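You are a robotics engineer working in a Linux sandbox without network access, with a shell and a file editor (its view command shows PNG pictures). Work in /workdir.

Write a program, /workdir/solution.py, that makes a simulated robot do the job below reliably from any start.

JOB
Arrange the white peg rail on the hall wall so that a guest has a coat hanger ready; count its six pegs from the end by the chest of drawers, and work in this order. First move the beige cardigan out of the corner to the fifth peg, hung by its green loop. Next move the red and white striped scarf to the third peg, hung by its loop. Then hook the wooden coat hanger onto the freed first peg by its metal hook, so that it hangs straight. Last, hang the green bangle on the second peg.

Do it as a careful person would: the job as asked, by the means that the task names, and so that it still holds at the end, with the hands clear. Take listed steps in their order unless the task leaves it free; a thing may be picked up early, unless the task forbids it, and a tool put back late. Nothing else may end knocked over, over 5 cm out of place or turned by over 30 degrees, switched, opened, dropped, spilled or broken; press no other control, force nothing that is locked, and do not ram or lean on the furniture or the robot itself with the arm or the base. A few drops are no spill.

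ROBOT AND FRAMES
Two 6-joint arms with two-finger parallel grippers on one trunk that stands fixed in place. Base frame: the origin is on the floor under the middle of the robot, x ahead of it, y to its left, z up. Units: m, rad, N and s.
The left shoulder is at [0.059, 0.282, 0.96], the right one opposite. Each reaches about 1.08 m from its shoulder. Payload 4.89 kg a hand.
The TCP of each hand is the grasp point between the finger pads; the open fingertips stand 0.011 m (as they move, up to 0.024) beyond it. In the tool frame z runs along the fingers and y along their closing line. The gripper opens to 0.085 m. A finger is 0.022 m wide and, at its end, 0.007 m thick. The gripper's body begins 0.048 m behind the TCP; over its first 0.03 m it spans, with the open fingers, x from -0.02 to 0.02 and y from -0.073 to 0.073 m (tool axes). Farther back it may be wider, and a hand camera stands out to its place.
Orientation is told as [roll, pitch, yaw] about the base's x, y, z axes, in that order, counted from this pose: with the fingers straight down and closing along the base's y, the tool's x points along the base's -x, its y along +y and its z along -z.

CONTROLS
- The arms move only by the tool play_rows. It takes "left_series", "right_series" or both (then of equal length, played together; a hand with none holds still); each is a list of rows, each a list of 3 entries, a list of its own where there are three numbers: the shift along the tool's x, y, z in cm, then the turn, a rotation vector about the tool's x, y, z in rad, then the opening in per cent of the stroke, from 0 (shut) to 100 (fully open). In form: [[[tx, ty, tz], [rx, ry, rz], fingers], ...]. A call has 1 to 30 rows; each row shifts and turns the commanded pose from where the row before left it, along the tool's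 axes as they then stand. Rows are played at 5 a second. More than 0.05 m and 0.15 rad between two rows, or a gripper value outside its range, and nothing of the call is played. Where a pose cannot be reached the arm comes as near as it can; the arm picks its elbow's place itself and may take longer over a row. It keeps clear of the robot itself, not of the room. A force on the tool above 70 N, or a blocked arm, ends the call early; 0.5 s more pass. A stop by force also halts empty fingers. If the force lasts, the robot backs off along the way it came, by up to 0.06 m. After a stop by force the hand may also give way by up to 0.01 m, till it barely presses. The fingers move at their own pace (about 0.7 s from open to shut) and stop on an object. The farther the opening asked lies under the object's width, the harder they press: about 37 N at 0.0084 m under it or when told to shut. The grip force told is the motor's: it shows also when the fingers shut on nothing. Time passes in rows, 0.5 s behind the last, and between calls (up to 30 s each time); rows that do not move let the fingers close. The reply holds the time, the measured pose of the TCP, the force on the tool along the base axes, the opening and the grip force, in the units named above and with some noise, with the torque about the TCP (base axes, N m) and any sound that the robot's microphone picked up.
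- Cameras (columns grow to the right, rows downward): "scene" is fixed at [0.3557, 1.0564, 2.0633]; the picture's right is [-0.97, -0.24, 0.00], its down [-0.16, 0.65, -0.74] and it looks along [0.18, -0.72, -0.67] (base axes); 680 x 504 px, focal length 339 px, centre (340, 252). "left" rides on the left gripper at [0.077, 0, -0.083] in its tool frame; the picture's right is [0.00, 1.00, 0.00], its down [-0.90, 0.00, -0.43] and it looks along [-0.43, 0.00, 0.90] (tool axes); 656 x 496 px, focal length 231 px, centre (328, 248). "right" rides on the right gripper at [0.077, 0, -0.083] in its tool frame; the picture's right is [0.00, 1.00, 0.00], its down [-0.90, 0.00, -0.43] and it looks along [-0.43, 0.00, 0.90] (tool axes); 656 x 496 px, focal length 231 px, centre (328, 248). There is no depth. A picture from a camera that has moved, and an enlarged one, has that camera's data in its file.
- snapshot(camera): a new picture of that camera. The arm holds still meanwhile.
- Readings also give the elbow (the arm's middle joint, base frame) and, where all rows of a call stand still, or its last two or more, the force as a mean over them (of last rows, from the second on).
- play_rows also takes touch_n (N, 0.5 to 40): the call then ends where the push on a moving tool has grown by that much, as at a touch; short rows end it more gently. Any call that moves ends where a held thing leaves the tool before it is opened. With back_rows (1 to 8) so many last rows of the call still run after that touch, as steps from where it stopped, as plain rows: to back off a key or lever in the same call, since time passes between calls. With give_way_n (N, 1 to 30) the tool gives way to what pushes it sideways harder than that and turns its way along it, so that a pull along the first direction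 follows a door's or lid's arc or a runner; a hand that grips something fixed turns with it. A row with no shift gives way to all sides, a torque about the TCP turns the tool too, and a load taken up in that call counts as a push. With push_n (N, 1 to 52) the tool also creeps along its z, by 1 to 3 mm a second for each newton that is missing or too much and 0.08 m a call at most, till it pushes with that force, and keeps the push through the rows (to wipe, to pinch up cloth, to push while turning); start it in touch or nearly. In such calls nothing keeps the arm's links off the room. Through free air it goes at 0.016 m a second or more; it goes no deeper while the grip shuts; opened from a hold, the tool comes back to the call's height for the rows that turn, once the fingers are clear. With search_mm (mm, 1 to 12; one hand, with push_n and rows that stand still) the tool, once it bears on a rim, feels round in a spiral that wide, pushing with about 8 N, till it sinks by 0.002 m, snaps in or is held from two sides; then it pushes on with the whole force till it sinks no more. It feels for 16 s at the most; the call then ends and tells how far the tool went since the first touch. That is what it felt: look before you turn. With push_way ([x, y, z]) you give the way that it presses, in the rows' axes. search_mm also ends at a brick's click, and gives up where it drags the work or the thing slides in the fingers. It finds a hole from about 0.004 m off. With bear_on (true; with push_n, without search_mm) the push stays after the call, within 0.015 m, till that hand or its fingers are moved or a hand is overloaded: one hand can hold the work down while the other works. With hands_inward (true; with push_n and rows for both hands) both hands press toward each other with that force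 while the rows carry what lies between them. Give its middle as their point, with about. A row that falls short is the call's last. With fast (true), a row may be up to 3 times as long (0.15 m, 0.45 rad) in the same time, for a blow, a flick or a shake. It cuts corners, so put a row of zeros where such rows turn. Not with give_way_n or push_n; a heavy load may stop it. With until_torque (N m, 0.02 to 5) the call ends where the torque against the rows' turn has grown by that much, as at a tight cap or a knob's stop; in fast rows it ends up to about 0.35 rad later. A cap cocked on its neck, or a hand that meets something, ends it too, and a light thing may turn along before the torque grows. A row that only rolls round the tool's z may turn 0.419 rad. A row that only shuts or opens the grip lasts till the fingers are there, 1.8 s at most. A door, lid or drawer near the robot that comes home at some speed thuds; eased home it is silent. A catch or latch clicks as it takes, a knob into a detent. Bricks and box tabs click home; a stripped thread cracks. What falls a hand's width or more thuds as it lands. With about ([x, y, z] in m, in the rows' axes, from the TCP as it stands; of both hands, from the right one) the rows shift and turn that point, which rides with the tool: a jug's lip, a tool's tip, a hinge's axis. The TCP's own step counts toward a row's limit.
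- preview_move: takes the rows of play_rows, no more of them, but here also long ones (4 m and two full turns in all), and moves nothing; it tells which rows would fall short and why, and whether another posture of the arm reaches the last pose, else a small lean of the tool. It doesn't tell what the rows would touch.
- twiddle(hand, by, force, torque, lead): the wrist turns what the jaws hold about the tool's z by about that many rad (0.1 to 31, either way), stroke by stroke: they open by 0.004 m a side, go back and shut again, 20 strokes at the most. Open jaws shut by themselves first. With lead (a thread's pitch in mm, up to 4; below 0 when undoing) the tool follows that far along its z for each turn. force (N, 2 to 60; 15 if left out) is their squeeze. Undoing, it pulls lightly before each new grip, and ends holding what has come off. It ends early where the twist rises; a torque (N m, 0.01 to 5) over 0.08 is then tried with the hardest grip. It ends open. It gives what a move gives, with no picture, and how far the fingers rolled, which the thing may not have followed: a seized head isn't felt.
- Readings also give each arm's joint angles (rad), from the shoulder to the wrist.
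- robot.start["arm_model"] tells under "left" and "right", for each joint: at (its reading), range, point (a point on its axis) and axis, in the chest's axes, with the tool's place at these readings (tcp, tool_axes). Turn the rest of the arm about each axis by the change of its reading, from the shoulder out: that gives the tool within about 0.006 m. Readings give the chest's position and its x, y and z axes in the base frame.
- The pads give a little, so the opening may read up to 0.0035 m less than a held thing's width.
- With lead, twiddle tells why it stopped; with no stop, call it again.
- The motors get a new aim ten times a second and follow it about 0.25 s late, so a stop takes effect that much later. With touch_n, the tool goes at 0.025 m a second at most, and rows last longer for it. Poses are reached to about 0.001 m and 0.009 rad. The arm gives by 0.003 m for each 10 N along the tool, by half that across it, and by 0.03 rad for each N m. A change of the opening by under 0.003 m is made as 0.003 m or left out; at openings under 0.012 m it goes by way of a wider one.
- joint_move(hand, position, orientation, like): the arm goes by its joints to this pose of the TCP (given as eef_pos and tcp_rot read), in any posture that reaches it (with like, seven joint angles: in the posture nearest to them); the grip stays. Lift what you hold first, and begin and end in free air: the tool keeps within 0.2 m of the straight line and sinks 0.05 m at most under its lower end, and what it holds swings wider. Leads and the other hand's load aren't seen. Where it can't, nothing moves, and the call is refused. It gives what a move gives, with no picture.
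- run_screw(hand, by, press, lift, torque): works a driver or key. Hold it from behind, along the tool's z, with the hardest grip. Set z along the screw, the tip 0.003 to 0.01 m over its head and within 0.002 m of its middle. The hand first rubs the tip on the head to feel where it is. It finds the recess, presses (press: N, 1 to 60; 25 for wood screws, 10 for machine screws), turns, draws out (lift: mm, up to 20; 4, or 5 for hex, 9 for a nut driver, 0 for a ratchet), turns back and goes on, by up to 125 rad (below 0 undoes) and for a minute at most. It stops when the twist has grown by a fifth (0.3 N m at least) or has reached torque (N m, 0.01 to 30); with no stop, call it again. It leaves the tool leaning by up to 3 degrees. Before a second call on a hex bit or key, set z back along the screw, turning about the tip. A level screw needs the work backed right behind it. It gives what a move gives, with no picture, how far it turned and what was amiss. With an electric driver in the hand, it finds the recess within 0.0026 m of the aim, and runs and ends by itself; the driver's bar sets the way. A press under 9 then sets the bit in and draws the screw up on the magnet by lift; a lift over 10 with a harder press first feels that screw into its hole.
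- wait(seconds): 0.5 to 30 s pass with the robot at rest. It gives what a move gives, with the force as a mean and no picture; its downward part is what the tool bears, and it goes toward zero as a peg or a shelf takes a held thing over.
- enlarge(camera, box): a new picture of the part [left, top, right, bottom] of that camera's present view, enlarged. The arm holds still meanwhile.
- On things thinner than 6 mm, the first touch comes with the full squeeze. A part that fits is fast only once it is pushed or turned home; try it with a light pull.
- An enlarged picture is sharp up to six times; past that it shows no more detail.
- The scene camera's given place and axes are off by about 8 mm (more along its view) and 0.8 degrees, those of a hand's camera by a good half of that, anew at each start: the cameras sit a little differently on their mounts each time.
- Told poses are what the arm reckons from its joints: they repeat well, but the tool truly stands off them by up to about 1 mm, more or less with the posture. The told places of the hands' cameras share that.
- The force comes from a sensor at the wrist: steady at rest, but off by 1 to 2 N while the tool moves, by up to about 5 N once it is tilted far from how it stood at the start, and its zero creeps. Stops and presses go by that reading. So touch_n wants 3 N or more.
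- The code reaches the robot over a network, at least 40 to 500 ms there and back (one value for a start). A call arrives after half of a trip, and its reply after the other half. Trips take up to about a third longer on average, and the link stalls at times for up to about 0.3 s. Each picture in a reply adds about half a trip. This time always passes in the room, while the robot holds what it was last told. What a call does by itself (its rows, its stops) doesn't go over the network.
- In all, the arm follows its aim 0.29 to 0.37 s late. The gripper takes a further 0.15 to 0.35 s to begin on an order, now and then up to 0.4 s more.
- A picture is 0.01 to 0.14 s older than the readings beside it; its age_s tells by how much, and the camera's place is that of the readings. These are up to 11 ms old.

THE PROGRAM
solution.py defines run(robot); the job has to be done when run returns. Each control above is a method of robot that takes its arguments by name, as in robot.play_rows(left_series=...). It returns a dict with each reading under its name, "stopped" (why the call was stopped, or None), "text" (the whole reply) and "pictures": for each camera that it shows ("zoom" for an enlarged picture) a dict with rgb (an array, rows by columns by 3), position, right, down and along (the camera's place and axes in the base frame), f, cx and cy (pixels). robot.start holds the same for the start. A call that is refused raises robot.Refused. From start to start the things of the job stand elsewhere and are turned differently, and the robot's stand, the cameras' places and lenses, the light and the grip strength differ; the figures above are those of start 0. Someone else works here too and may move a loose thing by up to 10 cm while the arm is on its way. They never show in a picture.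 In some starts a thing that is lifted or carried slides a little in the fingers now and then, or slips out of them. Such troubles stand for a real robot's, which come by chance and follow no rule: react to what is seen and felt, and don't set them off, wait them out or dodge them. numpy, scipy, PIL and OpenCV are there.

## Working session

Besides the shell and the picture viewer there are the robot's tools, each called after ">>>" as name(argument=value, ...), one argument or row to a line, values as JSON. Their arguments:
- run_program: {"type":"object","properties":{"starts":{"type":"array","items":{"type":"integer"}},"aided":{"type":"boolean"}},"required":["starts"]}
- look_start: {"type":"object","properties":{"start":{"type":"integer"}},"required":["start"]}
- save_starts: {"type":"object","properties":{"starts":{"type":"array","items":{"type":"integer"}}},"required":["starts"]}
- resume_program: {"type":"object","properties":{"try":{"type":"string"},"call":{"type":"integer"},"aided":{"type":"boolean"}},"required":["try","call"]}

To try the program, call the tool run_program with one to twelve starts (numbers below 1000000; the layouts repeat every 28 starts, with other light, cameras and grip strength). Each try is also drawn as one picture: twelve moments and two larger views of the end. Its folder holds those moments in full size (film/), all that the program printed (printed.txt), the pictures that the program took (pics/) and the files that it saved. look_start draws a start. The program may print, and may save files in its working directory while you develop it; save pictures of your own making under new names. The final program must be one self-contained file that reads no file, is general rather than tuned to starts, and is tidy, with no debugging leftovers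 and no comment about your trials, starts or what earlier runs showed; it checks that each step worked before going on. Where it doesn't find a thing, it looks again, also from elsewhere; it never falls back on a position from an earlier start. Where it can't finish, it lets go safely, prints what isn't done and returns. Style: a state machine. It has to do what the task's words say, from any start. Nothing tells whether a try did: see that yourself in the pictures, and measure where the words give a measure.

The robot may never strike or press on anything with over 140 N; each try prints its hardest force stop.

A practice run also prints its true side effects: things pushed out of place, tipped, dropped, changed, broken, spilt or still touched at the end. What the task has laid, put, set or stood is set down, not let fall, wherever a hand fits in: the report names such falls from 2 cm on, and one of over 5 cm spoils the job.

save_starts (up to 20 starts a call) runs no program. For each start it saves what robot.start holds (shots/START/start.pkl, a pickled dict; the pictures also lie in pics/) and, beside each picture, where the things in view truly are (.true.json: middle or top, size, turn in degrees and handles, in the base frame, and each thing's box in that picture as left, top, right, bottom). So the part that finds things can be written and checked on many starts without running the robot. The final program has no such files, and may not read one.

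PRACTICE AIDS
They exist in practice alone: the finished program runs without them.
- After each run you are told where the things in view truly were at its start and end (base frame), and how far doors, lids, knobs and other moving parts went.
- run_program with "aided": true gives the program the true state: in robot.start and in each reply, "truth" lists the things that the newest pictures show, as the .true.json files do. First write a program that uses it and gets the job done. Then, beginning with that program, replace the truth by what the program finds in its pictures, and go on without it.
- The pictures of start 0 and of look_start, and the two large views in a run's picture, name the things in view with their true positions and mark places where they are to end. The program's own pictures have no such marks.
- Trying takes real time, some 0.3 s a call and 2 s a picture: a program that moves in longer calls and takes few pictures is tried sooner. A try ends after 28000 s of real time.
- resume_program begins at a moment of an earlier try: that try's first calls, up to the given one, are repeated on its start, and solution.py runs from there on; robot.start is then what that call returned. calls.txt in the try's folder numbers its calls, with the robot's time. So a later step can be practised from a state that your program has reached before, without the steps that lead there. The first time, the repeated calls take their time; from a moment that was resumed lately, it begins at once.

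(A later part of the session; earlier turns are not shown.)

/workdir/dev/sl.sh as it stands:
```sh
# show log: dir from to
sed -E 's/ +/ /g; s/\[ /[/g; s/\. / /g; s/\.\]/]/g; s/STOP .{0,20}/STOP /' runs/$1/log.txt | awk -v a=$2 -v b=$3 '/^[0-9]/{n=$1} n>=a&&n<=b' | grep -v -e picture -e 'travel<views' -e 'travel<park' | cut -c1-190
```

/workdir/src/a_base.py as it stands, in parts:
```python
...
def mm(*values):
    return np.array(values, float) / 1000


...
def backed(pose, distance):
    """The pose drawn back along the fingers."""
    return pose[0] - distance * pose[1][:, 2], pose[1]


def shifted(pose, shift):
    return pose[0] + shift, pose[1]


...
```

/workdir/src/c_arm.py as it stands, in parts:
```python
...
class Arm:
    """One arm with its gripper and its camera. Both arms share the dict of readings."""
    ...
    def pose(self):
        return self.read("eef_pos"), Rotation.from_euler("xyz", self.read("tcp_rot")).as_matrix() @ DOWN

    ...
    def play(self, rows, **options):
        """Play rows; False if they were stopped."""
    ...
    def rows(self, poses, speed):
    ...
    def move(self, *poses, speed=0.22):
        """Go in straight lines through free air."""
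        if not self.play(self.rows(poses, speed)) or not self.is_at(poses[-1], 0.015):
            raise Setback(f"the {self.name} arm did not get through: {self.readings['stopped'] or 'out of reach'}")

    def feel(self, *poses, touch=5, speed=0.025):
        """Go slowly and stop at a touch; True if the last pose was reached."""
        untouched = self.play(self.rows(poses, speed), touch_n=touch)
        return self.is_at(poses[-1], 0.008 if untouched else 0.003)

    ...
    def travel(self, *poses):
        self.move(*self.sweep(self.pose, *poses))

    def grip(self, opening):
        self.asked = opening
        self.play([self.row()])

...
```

>>> run_program(
  starts=[14,2,3,5,20,4],
  aided=true,
)

```text
start 14: the program ran to its end; ended at 366 s after 167 calls; force stops 0; side effects: scarf on hook on the floor; picture: runs/028_start14/film.png
truly, at the start (base frame, m): cardigan middle [0.851, -0.61, 1.118], turned 86.0 degrees; fifth peg rail hook top [0.896, -0.457, 1.563], turned -90.0 degrees; scarf middle [0.883, 0.032, 1.116], turned -90.0 degrees; third peg rail hook top [0.896, -0.207, 1.563], turned -90.0 degrees; wooden hanger middle [0.583, 0.406, 0.807], turned 94.0 degrees; left peg rail hook top [0.896, 0.043, 1.563], turned -90.0 degrees; bangle middle [0.785, 0.499, 0.806], turned 46.0 degrees; second peg rail hook top [0.896, -0.082, 1.563], turned -90.0 degrees
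truly, at the end (base frame, m): cardigan middle [0.855, -0.485, 1.115], turned 90.0 degrees; fifth peg rail hook top [0.896, -0.457, 1.563], turned -90.0 degrees; scarf middle [0.85, -0.206, 0.099], turned -179.0 degrees; third peg rail hook top [0.896, -0.207, 1.563], turned -90.0 degrees; wooden hanger middle [0.583, 0.406, 0.807], turned 94.0 degrees; left peg rail hook top [0.896, 0.043, 1.563], turned -90.0 degrees; bangle middle [0.785, 0.499, 0.806], turned 46.0 degrees; second peg rail hook top [0.896, -0.082, 1.563], turned -90.0 degrees
HANG scarf: it left the fingers
TAKE scarf: its loop is not on the rail
TAKE scarf: its loop is not on the rail
TAKE scarf: its loop is not on the rail
TAKE scarf: its loop is not on the rail
TAKE scarf: its loop is not on the rail
Not done: the scarf does not hang on peg 3.
Not done: the coat hanger does not hang on peg 1.
Not done: the bangle does not hang on peg 2.

start 2: the program ran to its end; ended at 381 s after 161 calls; force stops 0; side effects: none; picture: runs/028_start2/film.png
truly, at the start (base frame, m): cardigan middle [0.751, -0.46, 1.118], turned 86.0 degrees; fifth peg rail hook top [0.796, -0.307, 1.563], turned -90.0 degrees; scarf middle [0.783, 0.182, 1.116], turned -90.0 degrees; third peg rail hook top [0.796, -0.057, 1.563], turned -90.0 degrees; wooden hanger middle [0.489, 0.57, 0.807], turned 90.0 degrees; left peg rail hook top [0.796, 0.193, 1.563], turned -90.0 degrees; bangle middle [0.791, 0.561, 0.806], turned 31.0 degrees; second peg rail hook top [0.796, 0.068, 1.563], turned -90.0 degrees
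truly, at the end (base frame, m): cardigan middle [0.752, -0.331, 1.114], turned 86.0 degrees; fifth peg rail hook top [0.796, -0.307, 1.563], turned -90.0 degrees; scarf middle [0.779, -0.065, 1.116], turned -89.0 degrees; third peg rail hook top [0.796, -0.057, 1.563], turned -90.0 degrees; wooden hanger middle [0.824, 0.192, 1.446], turned -89.0 degrees; left peg rail hook top [0.796, 0.193, 1.563], turned -90.0 degrees; bangle middle [0.811, 0.554, 0.806], turned 22.0 degrees; second peg rail hook top [0.796, 0.068, 1.563], turned -90.0 degrees
TAKE bangle: the fingers did not get a good grip
TAKE bangle: the fingers did not get a good grip
TAKE bangle: the fingers did not get a good grip
TAKE bangle: the fingers did not get a good grip
TAKE bangle: the fingers did not get a good grip
TAKE bangle: the fingers did not get a good grip
Not done: the bangle does not hang on peg 2.

start 3: the program ran to its end; ended at 283 s after 131 calls; force stops 0; side effects: bangle tipped; picture: runs/028_start3/film.png
truly, at the start (base frame, m): cardigan middle [0.701, -0.51, 1.118], turned 86.0 degrees; fifth peg rail hook top [0.746, -0.357, 1.563], turned -90.0 degrees; scarf middle [0.733, 0.132, 1.116], turned -90.0 degrees; third peg rail hook top [0.746, -0.107, 1.563], turned -90.0 degrees; wooden hanger middle [0.538, 0.737, 0.807], turned 155.0 degrees; left peg rail hook top [0.746, 0.143, 1.563], turned -90.0 degrees; bangle middle [0.39, 0.393, 0.806], turned -7.0 degrees; second peg rail hook top [0.746, 0.018, 1.563], turned -90.0 degrees
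truly, at the end (base frame, m): cardigan middle [0.703, -0.383, 1.115], turned 87.0 degrees; fifth peg rail hook top [0.746, -0.357, 1.563], turned -90.0 degrees; scarf middle [0.726, -0.114, 1.117], turned -90.0 degrees; third peg rail hook top [0.746, -0.107, 1.563], turned -90.0 degrees; wooden hanger middle [0.771, 0.142, 1.446], turned -89.0 degrees; left peg rail hook top [0.746, 0.143, 1.563], turned -90.0 degrees; bangle middle [0.735, 0.017, 1.532], turned -101.0 degrees; second peg rail hook top [0.746, 0.018, 1.563], turned -90.0 degrees
truly, parts that move: hall chest top right drawer slides from 0 (shut) to 320 (open) mm: 0 at the start, 0 to 0 on the way, 0 at the end; speaker key slides from 0 (shut) to 4 (open) mm: -0 at the start, -0 to -0 on the way, -0 at the end; play key slides from 0 (shut) to 4 (open) mm: -0 at the start, -0 to -0 on the way, -0 at the end; erase key slides from 0 (shut) to 4 (open) mm: -0 at the start, -0 to -0 on the way, -0 at the end; phone three key slides from 0 (shut) to 4 (open) mm: -0 at the start, -0 to -0 on the way, -0 at the end; phone six key slides from 0 (shut) to 4 (open) mm: -0 at the start, -0 to -0 on the way, -0 at the end; phone nine key slides from 0 (shut) to 4 (open) mm: -0 at the start, -0 to -0 on the way, -0 at the end; hall chest middle right drawer slides from 0 (shut) to 320 (open) mm: 0 at the start, 0 to 0 on the way, 0 at the end

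start 5: the program ran to its end; ended at 269 s after 131 calls; force stops 0; side effects: none; picture: runs/028_start5/film.png
truly, at the start (base frame, m): cardigan middle [0.701, -0.46, 1.118], turned 86.0 degrees; fifth peg rail hook top [0.746, -0.307, 1.563], turned -90.0 degrees; scarf middle [0.733, 0.182, 1.116], turned -90.0 degrees; third peg rail hook top [0.746, -0.057, 1.563], turned -90.0 degrees; wooden hanger middle [0.432, 0.675, 0.807], turned -76.0 degrees; left peg rail hook top [0.746, 0.193, 1.563], turned -90.0 degrees; bangle middle [0.707, 0.577, 0.806], turned 101.0 degrees; second peg rail hook top [0.746, 0.068, 1.563], turned -90.0 degrees
truly, at the end (base frame, m): cardigan middle [0.703, -0.332, 1.114], turned 87.0 degrees; fifth peg rail hook top [0.746, -0.307, 1.563], turned -90.0 degrees; scarf middle [0.729, -0.064, 1.116], turned -90.0 degrees; third peg rail hook top [0.746, -0.057, 1.563], turned -90.0 degrees; wooden hanger middle [0.774, 0.191, 1.446], turned -88.0 degrees; left peg rail hook top [0.746, 0.193, 1.563], turned -90.0 degrees; bangle middle [0.757, 0.066, 1.529], turned 93.0 degrees; second peg rail hook top [0.746, 0.068, 1.563], turned -90.0 degrees
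truly, parts that move: hall chest top right drawer slides from 0 (shut) to 320 (open) mm: 0 at the start, 0 to 0 on the way, 0 at the end; erase key slides from 0 (shut) to 4 (open) mm: -0 at the start, -0 to -0 on the way, -0 at the end; play key slides from 0 (shut) to 4 (open) mm: -0 at the start, -0 to -0 on the way, -0 at the end; hall chest middle right drawer slides from 0 (shut) to 320 (open) mm: 0 at the start, 0 to 0 on the way, 0 at the end; speaker key slides from 0 (shut) to 4 (open) mm: -0 at the start, -0 to -0 on the way, -0 at the end; phone pound key slides from 0 (shut) to 4 (open) mm: -0 at the start, -0 to -0 on the way, -0 at the end; phone nine key slides from 0 (shut) to 4 (open) mm: -0 at the start, -0 to -0 on the way, -0 at the end; phone six key slides from 0 (shut) to 4 (open) mm: -0 at the start, -0 to -0 on the way, -0 at the end

start 20: the program ran to its end; ended at 343 s after 139 calls; force stops 0; side effects: bangle tipped; picture: runs/028_start20/film.png
truly, at the start (base frame, m): cardigan middle [0.801, -0.51, 1.118], turned 86.0 degrees; fifth peg rail hook top [0.846, -0.357, 1.563], turned -90.0 degrees; scarf middle [0.833, 0.132, 1.116], turned -90.0 degrees; third peg rail hook top [0.846, -0.107, 1.563], turned -90.0 degrees; wooden hanger middle [0.598, 0.668, 0.807], turned 172.0 degrees; left peg rail hook top [0.846, 0.143, 1.563], turned -90.0 degrees; bangle middle [0.734, 0.339, 0.806], turned -171.0 degrees; second peg rail hook top [0.846, 0.018, 1.563], turned -90.0 degrees
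truly, at the end (base frame, m): cardigan middle [0.803, -0.383, 1.115], turned 86.0 degrees; fifth peg rail hook top [0.846, -0.357, 1.563], turned -90.0 degrees; scarf middle [0.831, -0.115, 1.115], turned -90.0 degrees; third peg rail hook top [0.846, -0.107, 1.563], turned -90.0 degrees; wooden hanger middle [0.875, 0.142, 1.446], turned -90.0 degrees; left peg rail hook top [0.846, 0.143, 1.563], turned -90.0 degrees; bangle middle [0.839, 0.016, 1.532], turned 82.0 degrees; second peg rail hook top [0.846, 0.018, 1.563], turned -90.0 degrees
truly, parts that move: speaker key slides from 0 (shut) to 4 (open) mm: -0 at the start, -0 to -0 on the way, -0 at the end; play key slides from 0 (shut) to 4 (open) mm: -0 at the start, -0 to -0 on the way, -0 at the end; erase key slides from 0 (shut) to 4 (open) mm: -0 at the start, -0 to -0 on the way, -0 at the end; phone three key slides from 0 (shut) to 4 (open) mm: -0 at the start, -0 to -0 on the way, -0 at the end; phone six key slides from 0 (shut) to 4 (open) mm: -0 at the start, -0 to -0 on the way, -0 at the end; phone nine key slides from 0 (shut) to 4 (open) mm: -0 at the start, -0 to -0 on the way, -0 at the end; phone pound key slides from 0 (shut) to 4 (open) mm: -0 at the start, -0 to -0 on the way, -0 at the end
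TAKE bangle: the fingers did not get a good grip

start 4: the program ran to its end; ended at 445 s after 186 calls; force stops 0; side effects: bangle tipped; picture: runs/028_start4/film.png
truly, at the start (base frame, m): cardigan middle [0.801, -0.56, 1.118], turned 86.0 degrees; fifth peg rail hook top [0.846, -0.408, 1.563], turned -90.0 degrees; scarf middle [0.833, 0.082, 1.116], turned -90.0 degrees; third peg rail hook top [0.846, -0.158, 1.563], turned -90.0 degrees; wooden hanger middle [0.516, 0.597, 0.807], turned 100.0 degrees; left peg rail hook top [0.846, 0.092, 1.563], turned -90.0 degrees; bangle middle [0.634, 0.29, 0.806], turned 79.0 degrees; second peg rail hook top [0.846, -0.033, 1.563], turned -90.0 degrees
truly, at the end (base frame, m): cardigan middle [0.803, -0.432, 1.114], turned 86.0 degrees; fifth peg rail hook top [0.846, -0.408, 1.563], turned -90.0 degrees; scarf middle [0.83, -0.165, 1.115], turned -90.0 degrees; third peg rail hook top [0.846, -0.158, 1.563], turned -90.0 degrees; wooden hanger middle [0.871, 0.092, 1.446], turned -89.0 degrees; left peg rail hook top [0.846, 0.092, 1.563], turned -90.0 degrees; bangle middle [0.836, -0.032, 1.532], turned 63.0 degrees; second peg rail hook top [0.846, -0.033, 1.563], turned -90.0 degrees
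TAKE bangle: the fingers did not get a good grip
TAKE bangle: the fingers did not get a good grip
TAKE bangle: the fingers did not get a good grip
TAKE bangle: the fingers did not get a good grip
TAKE bangle: the fingers did not get a good grip
```

```bash
cd /workdir; python dev/sm.py 028
```

```text
028_start14 R-0,0,2 .98 (-26,0,-28) G66.0 S13/8N .97 (-16,3,-30) .99 (-17,-2,-30) G57.7 STOP@48:feel<thread<unhook STOP@50:feel<thread<hook_on .15 .18 .23 R-1,1,2 .35 .35 .39 R-1,1,2 .35 .33 .38 R-1,0,2 .32 .33 .37 R-1,1,2 .35 .37 .42 R-1,1,1 .33 .37 .38 R-1,0,1
028_start2 R-1,1,0 .98 (-26,-0,-28) G63.8 S10/6N .99 (-14,2,-31) .98 (-12,-0,-26) G58.5 S0/4N .98 (-13,3,-25) f.85 p.61 G37.2 m.36 slide[-2,-1,2 -2,1,-0]e[1,2,2] S8/4N .66 (33,1,-29 t-0.1 h236) f.90 p.92 G5.3 f.42 f.94 p.94 G4.9 f.42 f.89 p.93 G4.9 f.45 f.94 p.91 G4.6 f.42 f.94 p.94 G4.9 f.43 f.94 p.92 G4.6
028_start20 R0,1,-2 .94 (-24,-1,-31) G64.0 S10/10N .93 (-13,3,-34) .99 (-13,0,-25) G58.8 S3/5N .99 (-15,4,-25) f.92 p.45 G36.7 m.41 slide[10,-1,0 -1,-1,-0]e[-0,2,2] S6/2N .83 (36,2,-28 t-0.3 h235) f.97 p.89 G0.0 f.91 p.90 G8.8 m.80 slide[-2,1,-4 0,5,-0]e[-4,2,0] S2/4N .74 (-13,5,-31) .94 (-14,3,-32) .98 (-15,4,-24) .83 (32,3,-28 t-0.4 -89.8])
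028_start3 R-2,1,-0 .97 (-26,0,-28) G64.1 S8/5N .97 (-15,3,-30) .99 (-12,0,-26) G58.3 S5/4N .98 (-16,4,-25) f.92 p.59 G37.2 m.35 slide[-1,-0,2 -2,-0,-0]e[1,2,1] S10/4N .79 (27,2,-29 t-0.6 h238) f.96 p.94 G9.1 m.73 slide[4,0,-5 1,-2,-1]e[-3,6,1] S3/2N .76 (-18,6,-31) .93 (-16,3,-31) .98 (-16,4,-25) .76 (27,1,-29 t-0.4 -88.8])
028_start4 R-2,0,-0 .99 (-27,-0,-28) G64.1 S10/5N .99 (-15,1,-31) .99 (-16,-2,-32) G56.3 S13/4N .99 (-18,2,-32) f.94 p.61 G37.1 m.32 slide[0,0,1 5,-1,-1]e[0,1,2] S7/5N .77 (28,2,-29 t-0.2 h234) f.89 p.92 G5.5 f.95 p.92 G4.9 f.97 p.95 G4.9 f.95 p.93 G4.3 f.95 p.90 G5.5 f.95 p.92 G6.4 m.75 slide[5,0,-4 -1,-0,-1]e[-3,4,2] S2/3N .81 (-19,6,-32) .98 (-15,1,-32) .99 (-18,2,-32) .79 (29,2,-30 t-0.3 -88.9])
028_start5 R-0,-1,1 .98 (-28,-1,-26) G64.0 S12/5N .99 (-12,-0,-31) .98 (-11,-2,-26) G58.4 S2/6N .98 (-15,2,-26) f.95 p.55 G37.6 m.36 slide[-0,-1,4 -2,2,-0]e[0,-3,2] S6/4N .71 (28,2,-28 t-2.2 h251) f.97 p.91 G7.9 m.68 slide[6,-1,-4 -0,-0,-1]e[-2,7,3] S2/3N .83 (14,-4,-34) .98 (-16,0,-30) .98 (-18,4,-26) .72 (31,3,-29 t-2.3 -87.3])
```

```bash
cd /workdir; bash dev/sl.sh 028_start14 15 22| cut -c1-150; bash dev/sl.sh 028_start14 44 52 | grep -v -e search -e fit | cut -c1-200; grep -E '^(48|50) ' runs/028_start14/log.txt | sed 's/.*STOP//'; echo;  bash dev/sl.sh 028_start4 100 126 | grep -e pick -e let_go | cut -c1-150
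```

```text
15 35s r feel<unhook<take [-29.6 -625 -29.9] F [2.8 0 -1.2] op 85.3 | true [-45 -652.5 -445 ] 86.0 93 h920 
16 37s r grip<grip<unhook [-29.2 -625.5 -30.3] F [3.5 -0.1 -1.3] op 66.0 | true [-44 -653.5 -445 ] 89.0 93 h920 
17 38s r feel<unhook<take [-29.9 -624.3 -23.8] F [3.4 0 -5.9] op 66.0 | true [-43 -652.5 -438 ] 90.0 93 h919 
18 39s r feel<thread<unhook [-31.5 -629 -15.7] F [3 0.4 -6.2] op 66.0 | true [-48 -657.5 -430 ] 90.0 93 h919 
19 43s r feel<thread<unhook [-89.5 -628.6 -15.9] F [3.1 0.2 -5.9] op 66.0 | true [-105 -656.5 -431 ] 90.0 93 h919 
20 45s r move<hook_on<hang [-88.6 -503.9 -15.8] F [3.6 -0.7 -6.1] op 66.0 | true [-102 -521.5 -430 ] 89.0 93 h918 
21 48s r feel<thread<hook_on [-33 -503.7 -15.9] F [2.9 0 -5.7] op 66.0 | true [-43 -531.5 -430 ] 89.0 93 h919 
22 50s r feel<hook_on<hang [-19.3 -499.8 -20.5] F [0 -0.4 -3.7] op 66.0 | true [-41 -528.5 -436 ] 89.0 93 h919 
44 89s r feel<unhook<take [-35.5 -14.9 -31.1] F [2.9 1.1 -1.7] op 84.9 | true [-13 -10.5 -447 ] -90.0 103 h906 
45 92s r grip<grip<unhook [-35.6 -14.7 -31.2] F [2.9 0.9 -1.4] op 57.7 | true [-14 -9.5 -447 ] -90.0 103 h905 
46 93s r feel<unhook<take [-35 -15.8 -24.8] F [2.6 0.8 -2.9] op 57.7 | true [-13 -10.5 -441 ] -91.0 103 h905 
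47 94s r feel<thread<unhook [-49.5 -9.2 -8.5] F [3.3 1.2 -3.1] op 57.7 | true [-31 -3.5 -424 ] -91.0 103 h905 
48 98s r feel<thread<unhook [-102.4 -10.1 -7.5] F [3.1 0.7 -1.6] op 0.0 | true [-37 21.5 -1150 ] -91.0 104 h837 STOP ight hand): the held thing left the tool; the comm 
49 102s r move<hook_on<hang [-101.6 -259.8 -8.3] F [3 1.2 -1.2] op 0.0 | true [-49 -250.5 -1460 ] -148.0 74 h276 
50 104s r feel<thread<hook_on [-69.7 -259.8 -9.3] F [2.7 0.2 -1.1] op 0.0 | true [-46 -248.5 -1464 ] -178.0 65 h268 STOP ght hand): the force on the tool changed by as muc 
51 107s r feel<thread<hook_on [-101.6 -259.7 -7.9] F [3 0.8 -2 ] op 0.0 | true [-46 -248.5 -1464 ] -179.0 65 h268 
52 108s r force<put_back [-101.7 -259.9 -7.8] F [3.2 1 -1.6] op 0.0 | true [-46 -248.5 -1464 ] -179.0 65 h268 
 stopped in row 11 (right hand): the held thing left the tool; the comm 
 stopped in row 9 (right hand): the force on the tool changed by as muc 

100 239s l move<travel<pick [-243 197.4 -688.9] F [1 -0.2 -0.1] op 23.5 | true [-212 197.5 -757 ] 79.0 0 h12 
 search pick<take<take 0.92 [-211.3 197 -756.8] [0 0 -0] 
 fit pick<take<take 0.50 [-210.3 194.7 -756.8] [0 0 -0] | true [-212 197.5 -757 ] 79.0 0 h12
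102 242s l feel<pick<take [-241.5 195.7 -731.3] F [1.1 -0.3 0.8] op 23.5 | true [-212 197.5 -757 ] 79.0 0 h12 
103 245s l feel<pick<take [-242.4 194.8 -739.2] F [0.4 -0.1 1.5] op 24.1 | true [-212 197.5 -757 ] 79.0 0 h12 STOP ft hand): the force on the tool cha
104 246s l move<pick<take [-242.5 194.8 -738.2] F [0.4 -0.1 0.4] op 23.5 | true [-212 197.5 -757 ] 79.0 0 h12 
105 247s l grip<grip<pick [-242.5 194.9 -738.2] F [0.7 -0.2 0.7] op 5.5 | true [-210 192.5 -757 ] 69.0 0 h12 
106 249s l grip<release<let_go [-242.5 194.8 -738.2] F [0.7 -0.1 0.4] op 24.1 | true [-210 192.5 -757 ] 69.0 0 h12 
110 266s l move<travel<pick [-241.7 193.1 -688.7] F [1 0.1 0.7] op 24.1 | true [-210 192.5 -757 ] 69.0 0 h12 
 search pick<take<take 0.92 [-209.5 192.4 -756.8] [0 0 0] 
 fit pick<take<take 0.47 [-209.3 194.3 -756.8] [0 0 -0] | true [-210 192.5 -757 ] 69.0 0 h12
112 269s l feel<pick<take [-241.3 194.4 -730.9] F [0.2 -0.4 0.6] op 24.1 | true [-210 192.5 -757 ] 69.0 0 h12 
113 271s l feel<pick<take [-241.2 194.4 -739.1] F [0 -0.1 1.2] op 24.1 | true [-210 192.5 -757 ] 69.0 0 h12 STOP ft hand): the force on the tool chang
114 272s l move<pick<take [-241.2 194.2 -738.2] F [0.6 -0.3 0.7] op 24.1 | true [-210 192.5 -757 ] 69.0 0 h12 
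115 274s l grip<grip<pick [-241.6 194.3 -738.1] F [0.6 -0.3 0.9] op 4.9 | true [-210 192.5 -757 ] 68.0 0 h12 
116 276s l grip<release<let_go [-241.6 194.3 -738.1] F [0.7 -0.1 0.8] op 24.1 | true [-210 192.5 -757 ] 68.0 0 h12 
120 293s l move<travel<pick [-238.9 192 -687.5] F [0.5 0.3 0.1] op 24.1 | true [-210 192.5 -757 ] 68.0 0 h12 
 search pick<take<take 0.95 [-208.7 192.2 -756.8] [0 0 0] 
 fit pick<take<take 0.47 [-208.9 193.6 -756.8] [0 0 -0] | true [-210 192.5 -757 ] 68.0 0 h12
122 296s l feel<pick<take [-240.6 193.8 -731 ] F [0.4 -0.7 0.2] op 24.1 | true [-210 192.5 -757 ] 68.0 0 h12 
123 298s l feel<pick<take [-240.4 194 -739.2] F [0.3 0.2 0.8] op 24.1 | true [-210 192.5 -757 ] 68.0 0 h12 STOP ft hand): the force on the tool change
124 300s l move<pick<take [-240.9 193.7 -738.5] F [0.5 0.2 0.3] op 24.1 | true [-210 192.5 -757 ] 68.0 0 h12 
125 301s l grip<grip<pick [-240.7 193.9 -738.7] F [0.4 -0.2 0.1] op 4.9 | true [-209 192.5 -757 ] 67.0 0 h12 
126 303s l grip<release<let_go [-240.7 193.9 -738.6] F [0.7 -0.3 0.2] op 24.1 | true [-209 192.5 -757 ] 67.0 0 h12 
```

```bash
cd /workdir; cat > dev/dr.py <<'E'
import sys,glob,re,numpy as np
num=r'-?\d+\.?\d*'
for d in sorted(sum((glob.glob(f'/workdir/runs/{a}*') for a in sys.argv[1:]),[])):
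    o=''; ref=None; n=0
    for l in open(d+'/log.txt'):
        w=l.split()
        if not w[0].isdigit() or len(w)<5: continue
        v=[np.array([float(x) for x in re.findall(num,b)]) for b in re.findall(r'\[([^\]]*)\]',l)]
        if len(v)<3 or len(v[2])<3: continue
        if w[3].startswith('grip<grip<unhook'): ref=v[2]-v[0]; o+=' |'+','.join(f'{x:.0f}' for x in (v[0][0],(v[0][1]+62)%125-62,v[0][2])); prev=None
        if 'release' in w[3] or 'settle' in w[3]: ref=None
        if ref is not None:
            cur=(round((v[2]-v[0]-ref)[2]),float(w[w.index('op')+1]),float(l.split(']')[3].split()[0]),float(l.split(']')[3].split()[1]))
            if prev is None or max(abs(a-b) for a,b in zip(cur,prev))>1.5: o+=f' {w[0]}:{cur}'; prev=cur
    print(d.split('/')[-1],o)
E
python dev/dr.py 027 028; grep -h -i -e lost -e 'left the' runs/02[34]_start14/printed.txt | cut -c1-200; grep -h -e '^lift' -e '^grip' -e '^pre' runs/02[34]_start14/printed.txt | cut -c1-160
```

```text
027_start0  |-31,-1,-29 16:(0, 64.0, 86.0, 93.0) |-30,14,-26 48:(0, 58.2, -90.0, 103.0)
027_start14  |-32,1,-30 16:(0, 63.9, 86.0, 92.0) |-32,-13,-30 44:(0, 58.0, -90.0, 103.0)
028_start14  |-29,-0,-30 16:(0, 66.0, 89.0, 93.0) |-36,-15,-31 45:(0, 57.7, -90.0, 103.0) 48:(-727, 0.0, -91.0, 104.0) 49:(-1036, 0.0, -148.0, 74.0) 50:(-1039, 0.0, -178.0, 65.0)
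028_start2  |-31,0,-30 16:(0, 63.8, 86.0, 92.0) |-30,13,-26 45:(0, 58.5, -90.0, 103.0) 49:(-2, 55.9, -90.0, 105.0)
028_start20  |-28,-1,-32 16:(0, 64.0, 86.0, 92.0) |-32,14,-26 45:(0, 58.8, -90.0, 103.0)
028_start3  |-30,0,-29 16:(0, 64.1, 86.0, 92.0) |-30,14,-27 43:(0, 58.3, -90.0, 103.0)
028_start4  |-32,-0,-31 16:(0, 64.1, 86.0, 93.0) |-34,-15,-34 43:(0, 56.3, -90.0, 103.0)
028_start5  |-32,-2,-30 16:(0, 64.0, 86.0, 93.0) |-29,11,-26 46:(0, 58.4, -90.0, 104.0) 48:(-2, 57.1, -90.0, 104.0)
<run_path>.Setback: the left arm did not get through: stopped in row 4 (left hand): the held thing left the tool; the commanded pose is now the measured one
<run_path>.Setback: the left arm did not get through: stopped in row 10 (left hand): the held thing left the tool; the commanded pose is now the measured one
grip p [  -7 -628  -79] F [ 1.9 -0.3 -0.9] op 77.5 | c [   8 -632  -65] inhand [-13   0  17] 85.0 93 
grip p [-293  293 -739] F [ 0.   0.1 -0.3] op 37.2 | c [-313  364 -756] inhand [70 21 17] 94.0 0 
grip p [-292  293 -738] F [-0.5 -0.1 -0.3] op 37.2 | c [-313  364 -756] inhand [71 21 17] 94.0 0 
lift p [-293  292 -699] F [-0.2  0.3 -1.8] op 37.2 | c [-313  364 -716] inhand [71 21 17] 94.0 0 
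pre p [-130  108  -63] F [ 1.6 -1.4 -0.6] op 37.2 | c [-112   38  -81] inhand [70 21 18] -90.0 90 
grip p [-145  457 -738] F [ 0.1  0.8 -0.1] op 9.3 | c [-113  458 -757] inhand [ 1 32 19] 47.0 0 
lift p [-146  456 -697] F [ 0.1  0.2 -0.9] op 9.3 | c [-113  456 -716] inhand [ 0 33 19] 47.0 0 
```

```bash
cd /workdir; cat > dev/m4.py <<'E'
def truth(r): return {t['name']:t for t in r['truth']}
def run(robot):
    rd=dict(robot.start); a=Arm(robot,'left',rd); T=truth(rd)
    P1=np.array(T['left peg rail hook']['top']); P1[1]=round((P1[1]-.0425)/.05)*.05+.0425
    g=GRASP; g=(P1+g[0],g[1]); f=open('log.txt','w')
    a.travel(backed(g,.14)); a.move(backed(g,.06)); a.feel(g,touch=8); a.grip(0); prev=None
    way=[mm(-10,1,14),mm(-40,3,18),mm(-75,3,18)]+[mm(-75,abs((i*50+200)%400-200),18) for i in range(1,50)]
    for i,d in enumerate([None]+way):
        if i: a.feel(shifted(g,d),touch=8) if i<4 else a.play(a.rows([shifted(g,d)],.07))
        t=truth(rd)['scarf']; p=a.pose[0]
        cur=np.r_[(np.array(t['centre'])-p)*1000,(t['foot_top_z'][1]-p[2])*1000,t['yaw'],t['tilt'],a.opening*1000]
        if prev is None or abs(cur-prev)[2:].max()>1.7: print(i,round(rd['time']),np.round(cur).astype(int),end='; ',file=f,flush=True); prev=cur
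        if a.opening<.003: break
E
(cat src/a_base.py src/c_arm.py; echo "GRASP=mm(-16,0,-27),facing_wall()"; cat dev/m4.py) > solution.py
```

```text
(no output)
```

>>> run_program(
  starts=[14,20,2,5,9],
  aided=true,
)

```text
start 14: the program ran to its end; ended at 93 s after 56 calls; force stops 0; side effects: scarf on hook is still touched; picture: runs/029_start14/film.png
truly, at the start (base frame, m): cardigan middle [0.851, -0.61, 1.118], turned 86.0 degrees; fifth peg rail hook top [0.896, -0.457, 1.563], turned -90.0 degrees; scarf middle [0.883, 0.032, 1.116], turned -90.0 degrees; third peg rail hook top [0.896, -0.207, 1.563], turned -90.0 degrees; wooden hanger middle [0.583, 0.406, 0.807], turned 94.0 degrees; left peg rail hook top [0.896, 0.043, 1.563], turned -90.0 degrees; bangle middle [0.785, 0.499, 0.806], turned 46.0 degrees; second peg rail hook top [0.896, -0.082, 1.563], turned -90.0 degrees
truly, at the end (base frame, m): cardigan middle [0.851, -0.61, 1.118], turned 86.0 degrees; fifth peg rail hook top [0.896, -0.457, 1.563], turned -90.0 degrees; scarf middle [0.824, 0.09, 1.128], turned -101.0 degrees; third peg rail hook top [0.896, -0.207, 1.563], turned -90.0 degrees; wooden hanger middle [0.583, 0.406, 0.807], turned 94.0 degrees; left peg rail hook top [0.896, 0.043, 1.563], turned -90.0 degrees; bangle middle [0.785, 0.499, 0.806], turned 46.0 degrees; second peg rail hook top [0.896, -0.082, 1.563], turned -90.0 degrees

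start 20: the program ran to its end; ended at 106 s after 56 calls; force stops 0; side effects: scarf on hook is still touched; picture: runs/029_start20/film.png
truly, at the start (base frame, m): cardigan middle [0.801, -0.51, 1.118], turned 86.0 degrees; fifth peg rail hook top [0.846, -0.357, 1.563], turned -90.0 degrees; scarf middle [0.833, 0.132, 1.116], turned -90.0 degrees; third peg rail hook top [0.846, -0.107, 1.563], turned -90.0 degrees; wooden hanger middle [0.598, 0.668, 0.807], turned 172.0 degrees; left peg rail hook top [0.846, 0.143, 1.563], turned -90.0 degrees; bangle middle [0.734, 0.339, 0.806], turned -171.0 degrees; second peg rail hook top [0.846, 0.018, 1.563], turned -90.0 degrees
truly, at the end (base frame, m): cardigan middle [0.801, -0.51, 1.118], turned 86.0 degrees; fifth peg rail hook top [0.846, -0.357, 1.563], turned -90.0 degrees; scarf middle [0.755, 0.184, 1.135], turned -90.0 degrees; third peg rail hook top [0.846, -0.107, 1.563], turned -90.0 degrees; wooden hanger middle [0.598, 0.668, 0.807], turned 172.0 degrees; left peg rail hook top [0.846, 0.143, 1.563], turned -90.0 degrees; bangle middle [0.734, 0.339, 0.806], turned -171.0 degrees; second peg rail hook top [0.846, 0.018, 1.563], turned -90.0 degrees

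start 2: the program ran to its end; ended at 104 s after 56 calls; force stops 0; side effects: scarf on hook is still touched; picture: runs/029_start2/film.png
truly, at the start (base frame, m): cardigan middle [0.751, -0.46, 1.118], turned 86.0 degrees; fifth peg rail hook top [0.796, -0.307, 1.563], turned -90.0 degrees; scarf middle [0.783, 0.182, 1.116], turned -90.0 degrees; third peg rail hook top [0.796, -0.057, 1.563], turned -90.0 degrees; wooden hanger middle [0.489, 0.57, 0.807], turned 90.0 degrees; left peg rail hook top [0.796, 0.193, 1.563], turned -90.0 degrees; bangle middle [0.791, 0.561, 0.806], turned 31.0 degrees; second peg rail hook top [0.796, 0.068, 1.563], turned -90.0 degrees
truly, at the end (base frame, m): cardigan middle [0.751, -0.46, 1.118], turned 86.0 degrees; fifth peg rail hook top [0.796, -0.307, 1.563], turned -90.0 degrees; scarf middle [0.709, 0.253, 1.13], turned -89.0 degrees; third peg rail hook top [0.796, -0.057, 1.563], turned -90.0 degrees; wooden hanger middle [0.489, 0.57, 0.807], turned 90.0 degrees; left peg rail hook top [0.796, 0.193, 1.563], turned -90.0 degrees; bangle middle [0.791, 0.561, 0.806], turned 31.0 degrees; second peg rail hook top [0.796, 0.068, 1.563], turned -90.0 degrees

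start 5: the program ran to its end; ended at 89 s after 56 calls; force stops 0; side effects: scarf on hook is still touched; picture: runs/029_start5/film.png
truly, at the start (base frame, m): cardigan middle [0.701, -0.46, 1.118], turned 86.0 degrees; fifth peg rail hook top [0.746, -0.307, 1.563], turned -90.0 degrees; scarf middle [0.733, 0.182, 1.116], turned -90.0 degrees; third peg rail hook top [0.746, -0.057, 1.563], turned -90.0 degrees; wooden hanger middle [0.432, 0.675, 0.807], turned -76.0 degrees; left peg rail hook top [0.746, 0.193, 1.563], turned -90.0 degrees; bangle middle [0.707, 0.577, 0.806], turned 101.0 degrees; second peg rail hook top [0.746, 0.068, 1.563], turned -90.0 degrees
truly, at the end (base frame, m): cardigan middle [0.701, -0.46, 1.118], turned 86.0 degrees; fifth peg rail hook top [0.746, -0.307, 1.563], turned -90.0 degrees; scarf middle [0.652, 0.234, 1.134], turned -90.0 degrees; third peg rail hook top [0.746, -0.057, 1.563], turned -90.0 degrees; wooden hanger middle [0.432, 0.675, 0.807], turned -76.0 degrees; left peg rail hook top [0.746, 0.193, 1.563], turned -90.0 degrees; bangle middle [0.707, 0.577, 0.806], turned 101.0 degrees; second peg rail hook top [0.746, 0.068, 1.563], turned -90.0 degrees

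start 9: the program ran to its end; ended at 95 s after 56 calls; force stops 0; side effects: scarf on hook is still touched; picture: runs/029_start9/film.png
truly, at the start (base frame, m): cardigan middle [0.801, -0.46, 1.118], turned 86.0 degrees; fifth peg rail hook top [0.846, -0.307, 1.563], turned -90.0 degrees; scarf middle [0.833, 0.182, 1.116], turned -90.0 degrees; third peg rail hook top [0.846, -0.057, 1.563], turned -90.0 degrees; wooden hanger middle [0.553, 0.502, 0.807], turned 95.0 degrees; left peg rail hook top [0.846, 0.193, 1.563], turned -90.0 degrees; bangle middle [0.789, 0.622, 0.806], turned -4.0 degrees; second peg rail hook top [0.846, 0.068, 1.563], turned -90.0 degrees
truly, at the end (base frame, m): cardigan middle [0.801, -0.46, 1.118], turned 86.0 degrees; fifth peg rail hook top [0.846, -0.307, 1.563], turned -90.0 degrees; scarf middle [0.756, 0.235, 1.134], turned -90.0 degrees; third peg rail hook top [0.846, -0.057, 1.563], turned -90.0 degrees; wooden hanger middle [0.553, 0.502, 0.807], turned 95.0 degrees; left peg rail hook top [0.846, 0.193, 1.563], turned -90.0 degrees; bangle middle [0.789, 0.622, 0.806], turned -4.0 degrees; second peg rail hook top [0.846, 0.068, 1.563], turned -90.0 degrees
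```

```bash
cd /workdir; for d in runs/029_*; do echo $d $(cat $d/log.txt); done; (cat src/a_base.py src/c_arm.py; echo "GRASP=mm(-27,13,-28),facing_wall(-22,-6)"; cat dev/m4.py) > solution.py
```

```text
runs/029_start14 0 11 [ 18 -15 -420 32 -90 103 55]; 2 14 [ 13 -3 -422 29 -94 102 52]; 7 23 [ 14 -71 -417 28 -94 102 52]; 8 25 [ 13 -41 -421 29 -94 102 52]; 9 27 [ 12 -11 -424 28 -94 102 52]; 14 34 [ 13 -42 -422 29 -94 102 52]; 15 36 [ 13 -71 -417 29 -94 102 52]; 16 37 [ 12 -41 -421 29 -95 102 52]; 23 48 [ 12 -72 -416 29 -94 102 52]; 24 50 [ 12 -41 -422 29 -95 102 52]; 28 56 [ 14 -2 -425 26 -101 102 40]; 31 60 [ 20 -72 -422 26 -101 102 38]; 32 62 [ 19 -41 -425 26 -101 102 38]; 33 64 [ 19 -10 -427 26 -101 102 38]; 38 71 [ 18 -41 -425 26 -101 102 38]; 39 73 [ 19 -72 -421 26 -101 102 38]; 40 74 [ 19 -40 -426 25 -101 102 38]; 47 85 [ 19 -71 -422 26 -101 102 38]; 48 86 [ 18 -40 -425 25 -101 102 38]; 51 91 [ 21 -3 -427 25 -101 102 38];
runs/029_start2 0 11 [ 3 -9 -420 32 -90 103 68]; 3 17 [ 0 1 -421 30 -89 104 67]; 7 24 [ 2 -66 -415 30 -89 104 67]; 8 26 [ 1 -36 -421 29 -89 104 67]; 9 28 [ 1 -6 -422 29 -89 104 67]; 14 37 [ 2 -37 -420 29 -89 104 67]; 15 38 [ 4 -66 -415 30 -89 104 67]; 16 40 [ 1 -36 -421 29 -89 104 67]; 19 46 [ 3 13 -422 27 -89 104 66]; 23 53 [ 4 -64 -415 27 -89 104 66]; 24 55 [ 3 -34 -421 26 -89 104 66]; 26 58 [ 3 10 -423 26 -89 104 66]; 30 65 [ 4 -35 -421 26 -89 104 66]; 31 67 [ 3 -65 -415 26 -89 104 66]; 32 69 [ 3 -35 -420 27 -89 104 66]; 33 70 [ 3 -4 -423 26 -89 104 66]; 39 81 [ 3 -65 -415 26 -89 104 66]; 40 82 [ 2 -34 -421 26 -88 104 66]; 41 84 [ 1 -4 -423 26 -88 104 66]; 46 93 [ 3 -36 -420 27 -88 104 66]; 47 95 [ 4 -64 -415 26 -89 104 66]; 48 96 [ 3 -35 -421 27 -88 104 66]; 50 100 [ 3 10 -424 26 -89 104 66];
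runs/029_start20 0 11 [ 2 -10 -420 32 -90 103 68]; 7 25 [ 0 -68 -415 33 -90 103 68]; 8 27 [ -1 -37 -418 33 -90 103 68]; 15 39 [ 1 -68 -415 33 -90 103 68]; 16 41 [ 0 -36 -419 32 -90 103 68]; 23 54 [ 0 -68 -415 33 -90 103 68]; 24 56 [ 2 -37 -419 33 -90 103 68]; 31 68 [ 2 -67 -415 33 -90 103 68]; 32 70 [ 0 -37 -419 33 -90 103 68]; 39 82 [ 1 -68 -415 33 -90 103 68]; 40 84 [ 1 -37 -419 32 -90 103 68]; 47 97 [ 1 -68 -414 33 -90 103 68]; 48 98 [ 0 -37 -419 33 -90 104 68];
runs/029_start5 0 10 [ 2 -9 -421 31 -90 103 68]; 7 22 [ 2 -68 -416 32 -91 103 68]; 8 23 [ 2 -37 -420 32 -91 103 68]; 9 25 [ 3 -9 -422 32 -90 103 68]; 12 29 [ 1 -8 -420 31 -90 103 68]; 13 31 [ 1 -9 -422 31 -91 103 68]; 15 34 [ 1 -68 -416 32 -90 103 68]; 16 35 [ 0 -37 -420 31 -91 103 68]; 21 43 [ 1 -9 -421 32 -90 103 68]; 23 46 [ 0 -68 -415 32 -91 104 68]; 24 47 [ 1 -37 -419 32 -90 103 68]; 27 52 [ 4 -9 -421 32 -90 104 68]; 31 58 [ 2 -68 -415 32 -90 104 68]; 32 59 [ 1 -37 -420 31 -91 103 68]; 33 60 [ 2 -9 -422 31 -90 104 68]; 38 68 [ 1 -37 -419 32 -90 103 68]; 39 69 [ 2 -68 -416 31 -90 103 68]; 40 71 [ 1 -37 -419 32 -91 104 68]; 41 72 [ 2 -10 -421 32 -90 103 68]; 47 81 [ 1 -68 -416 31 -91 104 68]; 48 83 [ 1 -37 -420 32 -90 104 68];
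runs/029_start9 0 11 [ 1 -9 -420 33 -90 103 68]; 7 23 [ 3 -68 -416 32 -90 103 68]; 8 25 [ 2 -37 -420 32 -90 103 68]; 15 36 [ 3 -68 -415 33 -90 103 68]; 16 38 [ 3 -37 -420 32 -90 103 68]; 23 49 [ 0 -67 -415 33 -90 103 68]; 24 50 [ 1 -37 -419 33 -90 103 68]; 31 62 [ 1 -68 -415 32 -90 103 68]; 32 63 [ 1 -36 -418 33 -90 103 68]; 33 65 [ 1 -10 -421 32 -90 103 68]; 38 73 [ 1 -36 -419 32 -90 103 68]; 39 74 [ 1 -67 -416 32 -90 103 68]; 40 76 [ 1 -37 -419 32 -90 103 68]; 41 78 [ 1 -9 -421 32 -90 103 68]; 47 87 [ 1 -67 -415 33 -90 103 68]; 48 89 [ 1 -37 -419 32 -90 103 68];
```

>>> run_program(
  starts=[14,20,2,5,9],
  aided=true,
)

```text
start 14: the program ran to its end; ended at 94 s after 56 calls; force stops 0; side effects: scarf on hook is still touched; picture: runs/030_start14/film.png
truly, at the start (base frame, m): cardigan middle [0.851, -0.61, 1.118], turned 86.0 degrees; fifth peg rail hook top [0.896, -0.457, 1.563], turned -90.0 degrees; scarf middle [0.883, 0.032, 1.116], turned -90.0 degrees; third peg rail hook top [0.896, -0.207, 1.563], turned -90.0 degrees; wooden hanger middle [0.583, 0.406, 0.807], turned 94.0 degrees; left peg rail hook top [0.896, 0.043, 1.563], turned -90.0 degrees; bangle middle [0.785, 0.499, 0.806], turned 46.0 degrees; second peg rail hook top [0.896, -0.082, 1.563], turned -90.0 degrees
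truly, at the end (base frame, m): cardigan middle [0.851, -0.61, 1.118], turned 86.0 degrees; fifth peg rail hook top [0.896, -0.457, 1.563], turned -90.0 degrees; scarf middle [0.817, 0.098, 1.13], turned -90.0 degrees; third peg rail hook top [0.896, -0.207, 1.563], turned -90.0 degrees; wooden hanger middle [0.583, 0.406, 0.807], turned 94.0 degrees; left peg rail hook top [0.896, 0.043, 1.563], turned -90.0 degrees; bangle middle [0.785, 0.499, 0.806], turned 46.0 degrees; second peg rail hook top [0.896, -0.082, 1.563], turned -90.0 degrees

start 20: the program ran to its end; ended at 107 s after 56 calls; force stops 0; side effects: scarf on hook is still touched; picture: runs/030_start20/film.png
truly, at the start (base frame, m): cardigan middle [0.801, -0.51, 1.118], turned 86.0 degrees; fifth peg rail hook top [0.846, -0.357, 1.563], turned -90.0 degrees; scarf middle [0.833, 0.132, 1.116], turned -90.0 degrees; third peg rail hook top [0.846, -0.107, 1.563], turned -90.0 degrees; wooden hanger middle [0.598, 0.668, 0.807], turned 172.0 degrees; left peg rail hook top [0.846, 0.143, 1.563], turned -90.0 degrees; bangle middle [0.734, 0.339, 0.806], turned -171.0 degrees; second peg rail hook top [0.846, 0.018, 1.563], turned -90.0 degrees
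truly, at the end (base frame, m): cardigan middle [0.801, -0.51, 1.118], turned 86.0 degrees; fifth peg rail hook top [0.846, -0.357, 1.563], turned -90.0 degrees; scarf middle [0.758, 0.19, 1.131], turned -90.0 degrees; third peg rail hook top [0.846, -0.107, 1.563], turned -90.0 degrees; wooden hanger middle [0.598, 0.668, 0.807], turned 172.0 degrees; left peg rail hook top [0.846, 0.143, 1.563], turned -90.0 degrees; bangle middle [0.734, 0.339, 0.806], turned -171.0 degrees; second peg rail hook top [0.846, 0.018, 1.563], turned -90.0 degrees

start 2: the program ran to its end; ended at 105 s after 56 calls; force stops 0; side effects: scarf on hook is still touched; picture: runs/030_start2/film.png
truly, at the start (base frame, m): cardigan middle [0.751, -0.46, 1.118], turned 86.0 degrees; fifth peg rail hook top [0.796, -0.307, 1.563], turned -90.0 degrees; scarf middle [0.783, 0.182, 1.116], turned -90.0 degrees; third peg rail hook top [0.796, -0.057, 1.563], turned -90.0 degrees; wooden hanger middle [0.489, 0.57, 0.807], turned 90.0 degrees; left peg rail hook top [0.796, 0.193, 1.563], turned -90.0 degrees; bangle middle [0.791, 0.561, 0.806], turned 31.0 degrees; second peg rail hook top [0.796, 0.068, 1.563], turned -90.0 degrees
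truly, at the end (base frame, m): cardigan middle [0.751, -0.46, 1.118], turned 86.0 degrees; fifth peg rail hook top [0.796, -0.307, 1.563], turned -90.0 degrees; scarf middle [0.715, 0.249, 1.128], turned -90.0 degrees; third peg rail hook top [0.796, -0.057, 1.563], turned -90.0 degrees; wooden hanger middle [0.489, 0.57, 0.807], turned 90.0 degrees; left peg rail hook top [0.796, 0.193, 1.563], turned -90.0 degrees; bangle middle [0.791, 0.561, 0.806], turned 31.0 degrees; second peg rail hook top [0.796, 0.068, 1.563], turned -90.0 degrees

start 5: the program ran to its end; ended at 90 s after 56 calls; force stops 0; side effects: scarf on hook is still touched; picture: runs/030_start5/film.png
truly, at the start (base frame, m): cardigan middle [0.701, -0.46, 1.118], turned 86.0 degrees; fifth peg rail hook top [0.746, -0.307, 1.563], turned -90.0 degrees; scarf middle [0.733, 0.182, 1.116], turned -90.0 degrees; third peg rail hook top [0.746, -0.057, 1.563], turned -90.0 degrees; wooden hanger middle [0.432, 0.675, 0.807], turned -76.0 degrees; left peg rail hook top [0.746, 0.193, 1.563], turned -90.0 degrees; bangle middle [0.707, 0.577, 0.806], turned 101.0 degrees; second peg rail hook top [0.746, 0.068, 1.563], turned -90.0 degrees
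truly, at the end (base frame, m): cardigan middle [0.701, -0.46, 1.118], turned 86.0 degrees; fifth peg rail hook top [0.746, -0.307, 1.563], turned -90.0 degrees; scarf middle [0.664, 0.246, 1.131], turned -90.0 degrees; third peg rail hook top [0.746, -0.057, 1.563], turned -90.0 degrees; wooden hanger middle [0.432, 0.675, 0.807], turned -76.0 degrees; left peg rail hook top [0.746, 0.193, 1.563], turned -90.0 degrees; bangle middle [0.707, 0.577, 0.806], turned 101.0 degrees; second peg rail hook top [0.746, 0.068, 1.563], turned -90.0 degrees

start 9: the program ran to its end; ended at 96 s after 56 calls; force stops 0; side effects: scarf on hook is still touched; picture: runs/030_start9/film.png
truly, at the start (base frame, m): cardigan middle [0.801, -0.46, 1.118], turned 86.0 degrees; fifth peg rail hook top [0.846, -0.307, 1.563], turned -90.0 degrees; scarf middle [0.833, 0.182, 1.116], turned -90.0 degrees; third peg rail hook top [0.846, -0.057, 1.563], turned -90.0 degrees; wooden hanger middle [0.553, 0.502, 0.807], turned 95.0 degrees; left peg rail hook top [0.846, 0.193, 1.563], turned -90.0 degrees; bangle middle [0.789, 0.622, 0.806], turned -4.0 degrees; second peg rail hook top [0.846, 0.068, 1.563], turned -90.0 degrees
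truly, at the end (base frame, m): cardigan middle [0.801, -0.46, 1.118], turned 86.0 degrees; fifth peg rail hook top [0.846, -0.307, 1.563], turned -90.0 degrees; scarf middle [0.756, 0.238, 1.133], turned -90.0 degrees; third peg rail hook top [0.846, -0.057, 1.563], turned -90.0 degrees; wooden hanger middle [0.553, 0.502, 0.807], turned 95.0 degrees; left peg rail hook top [0.846, 0.193, 1.563], turned -90.0 degrees; bangle middle [0.789, 0.622, 0.806], turned -4.0 degrees; second peg rail hook top [0.846, 0.068, 1.563], turned -90.0 degrees
```

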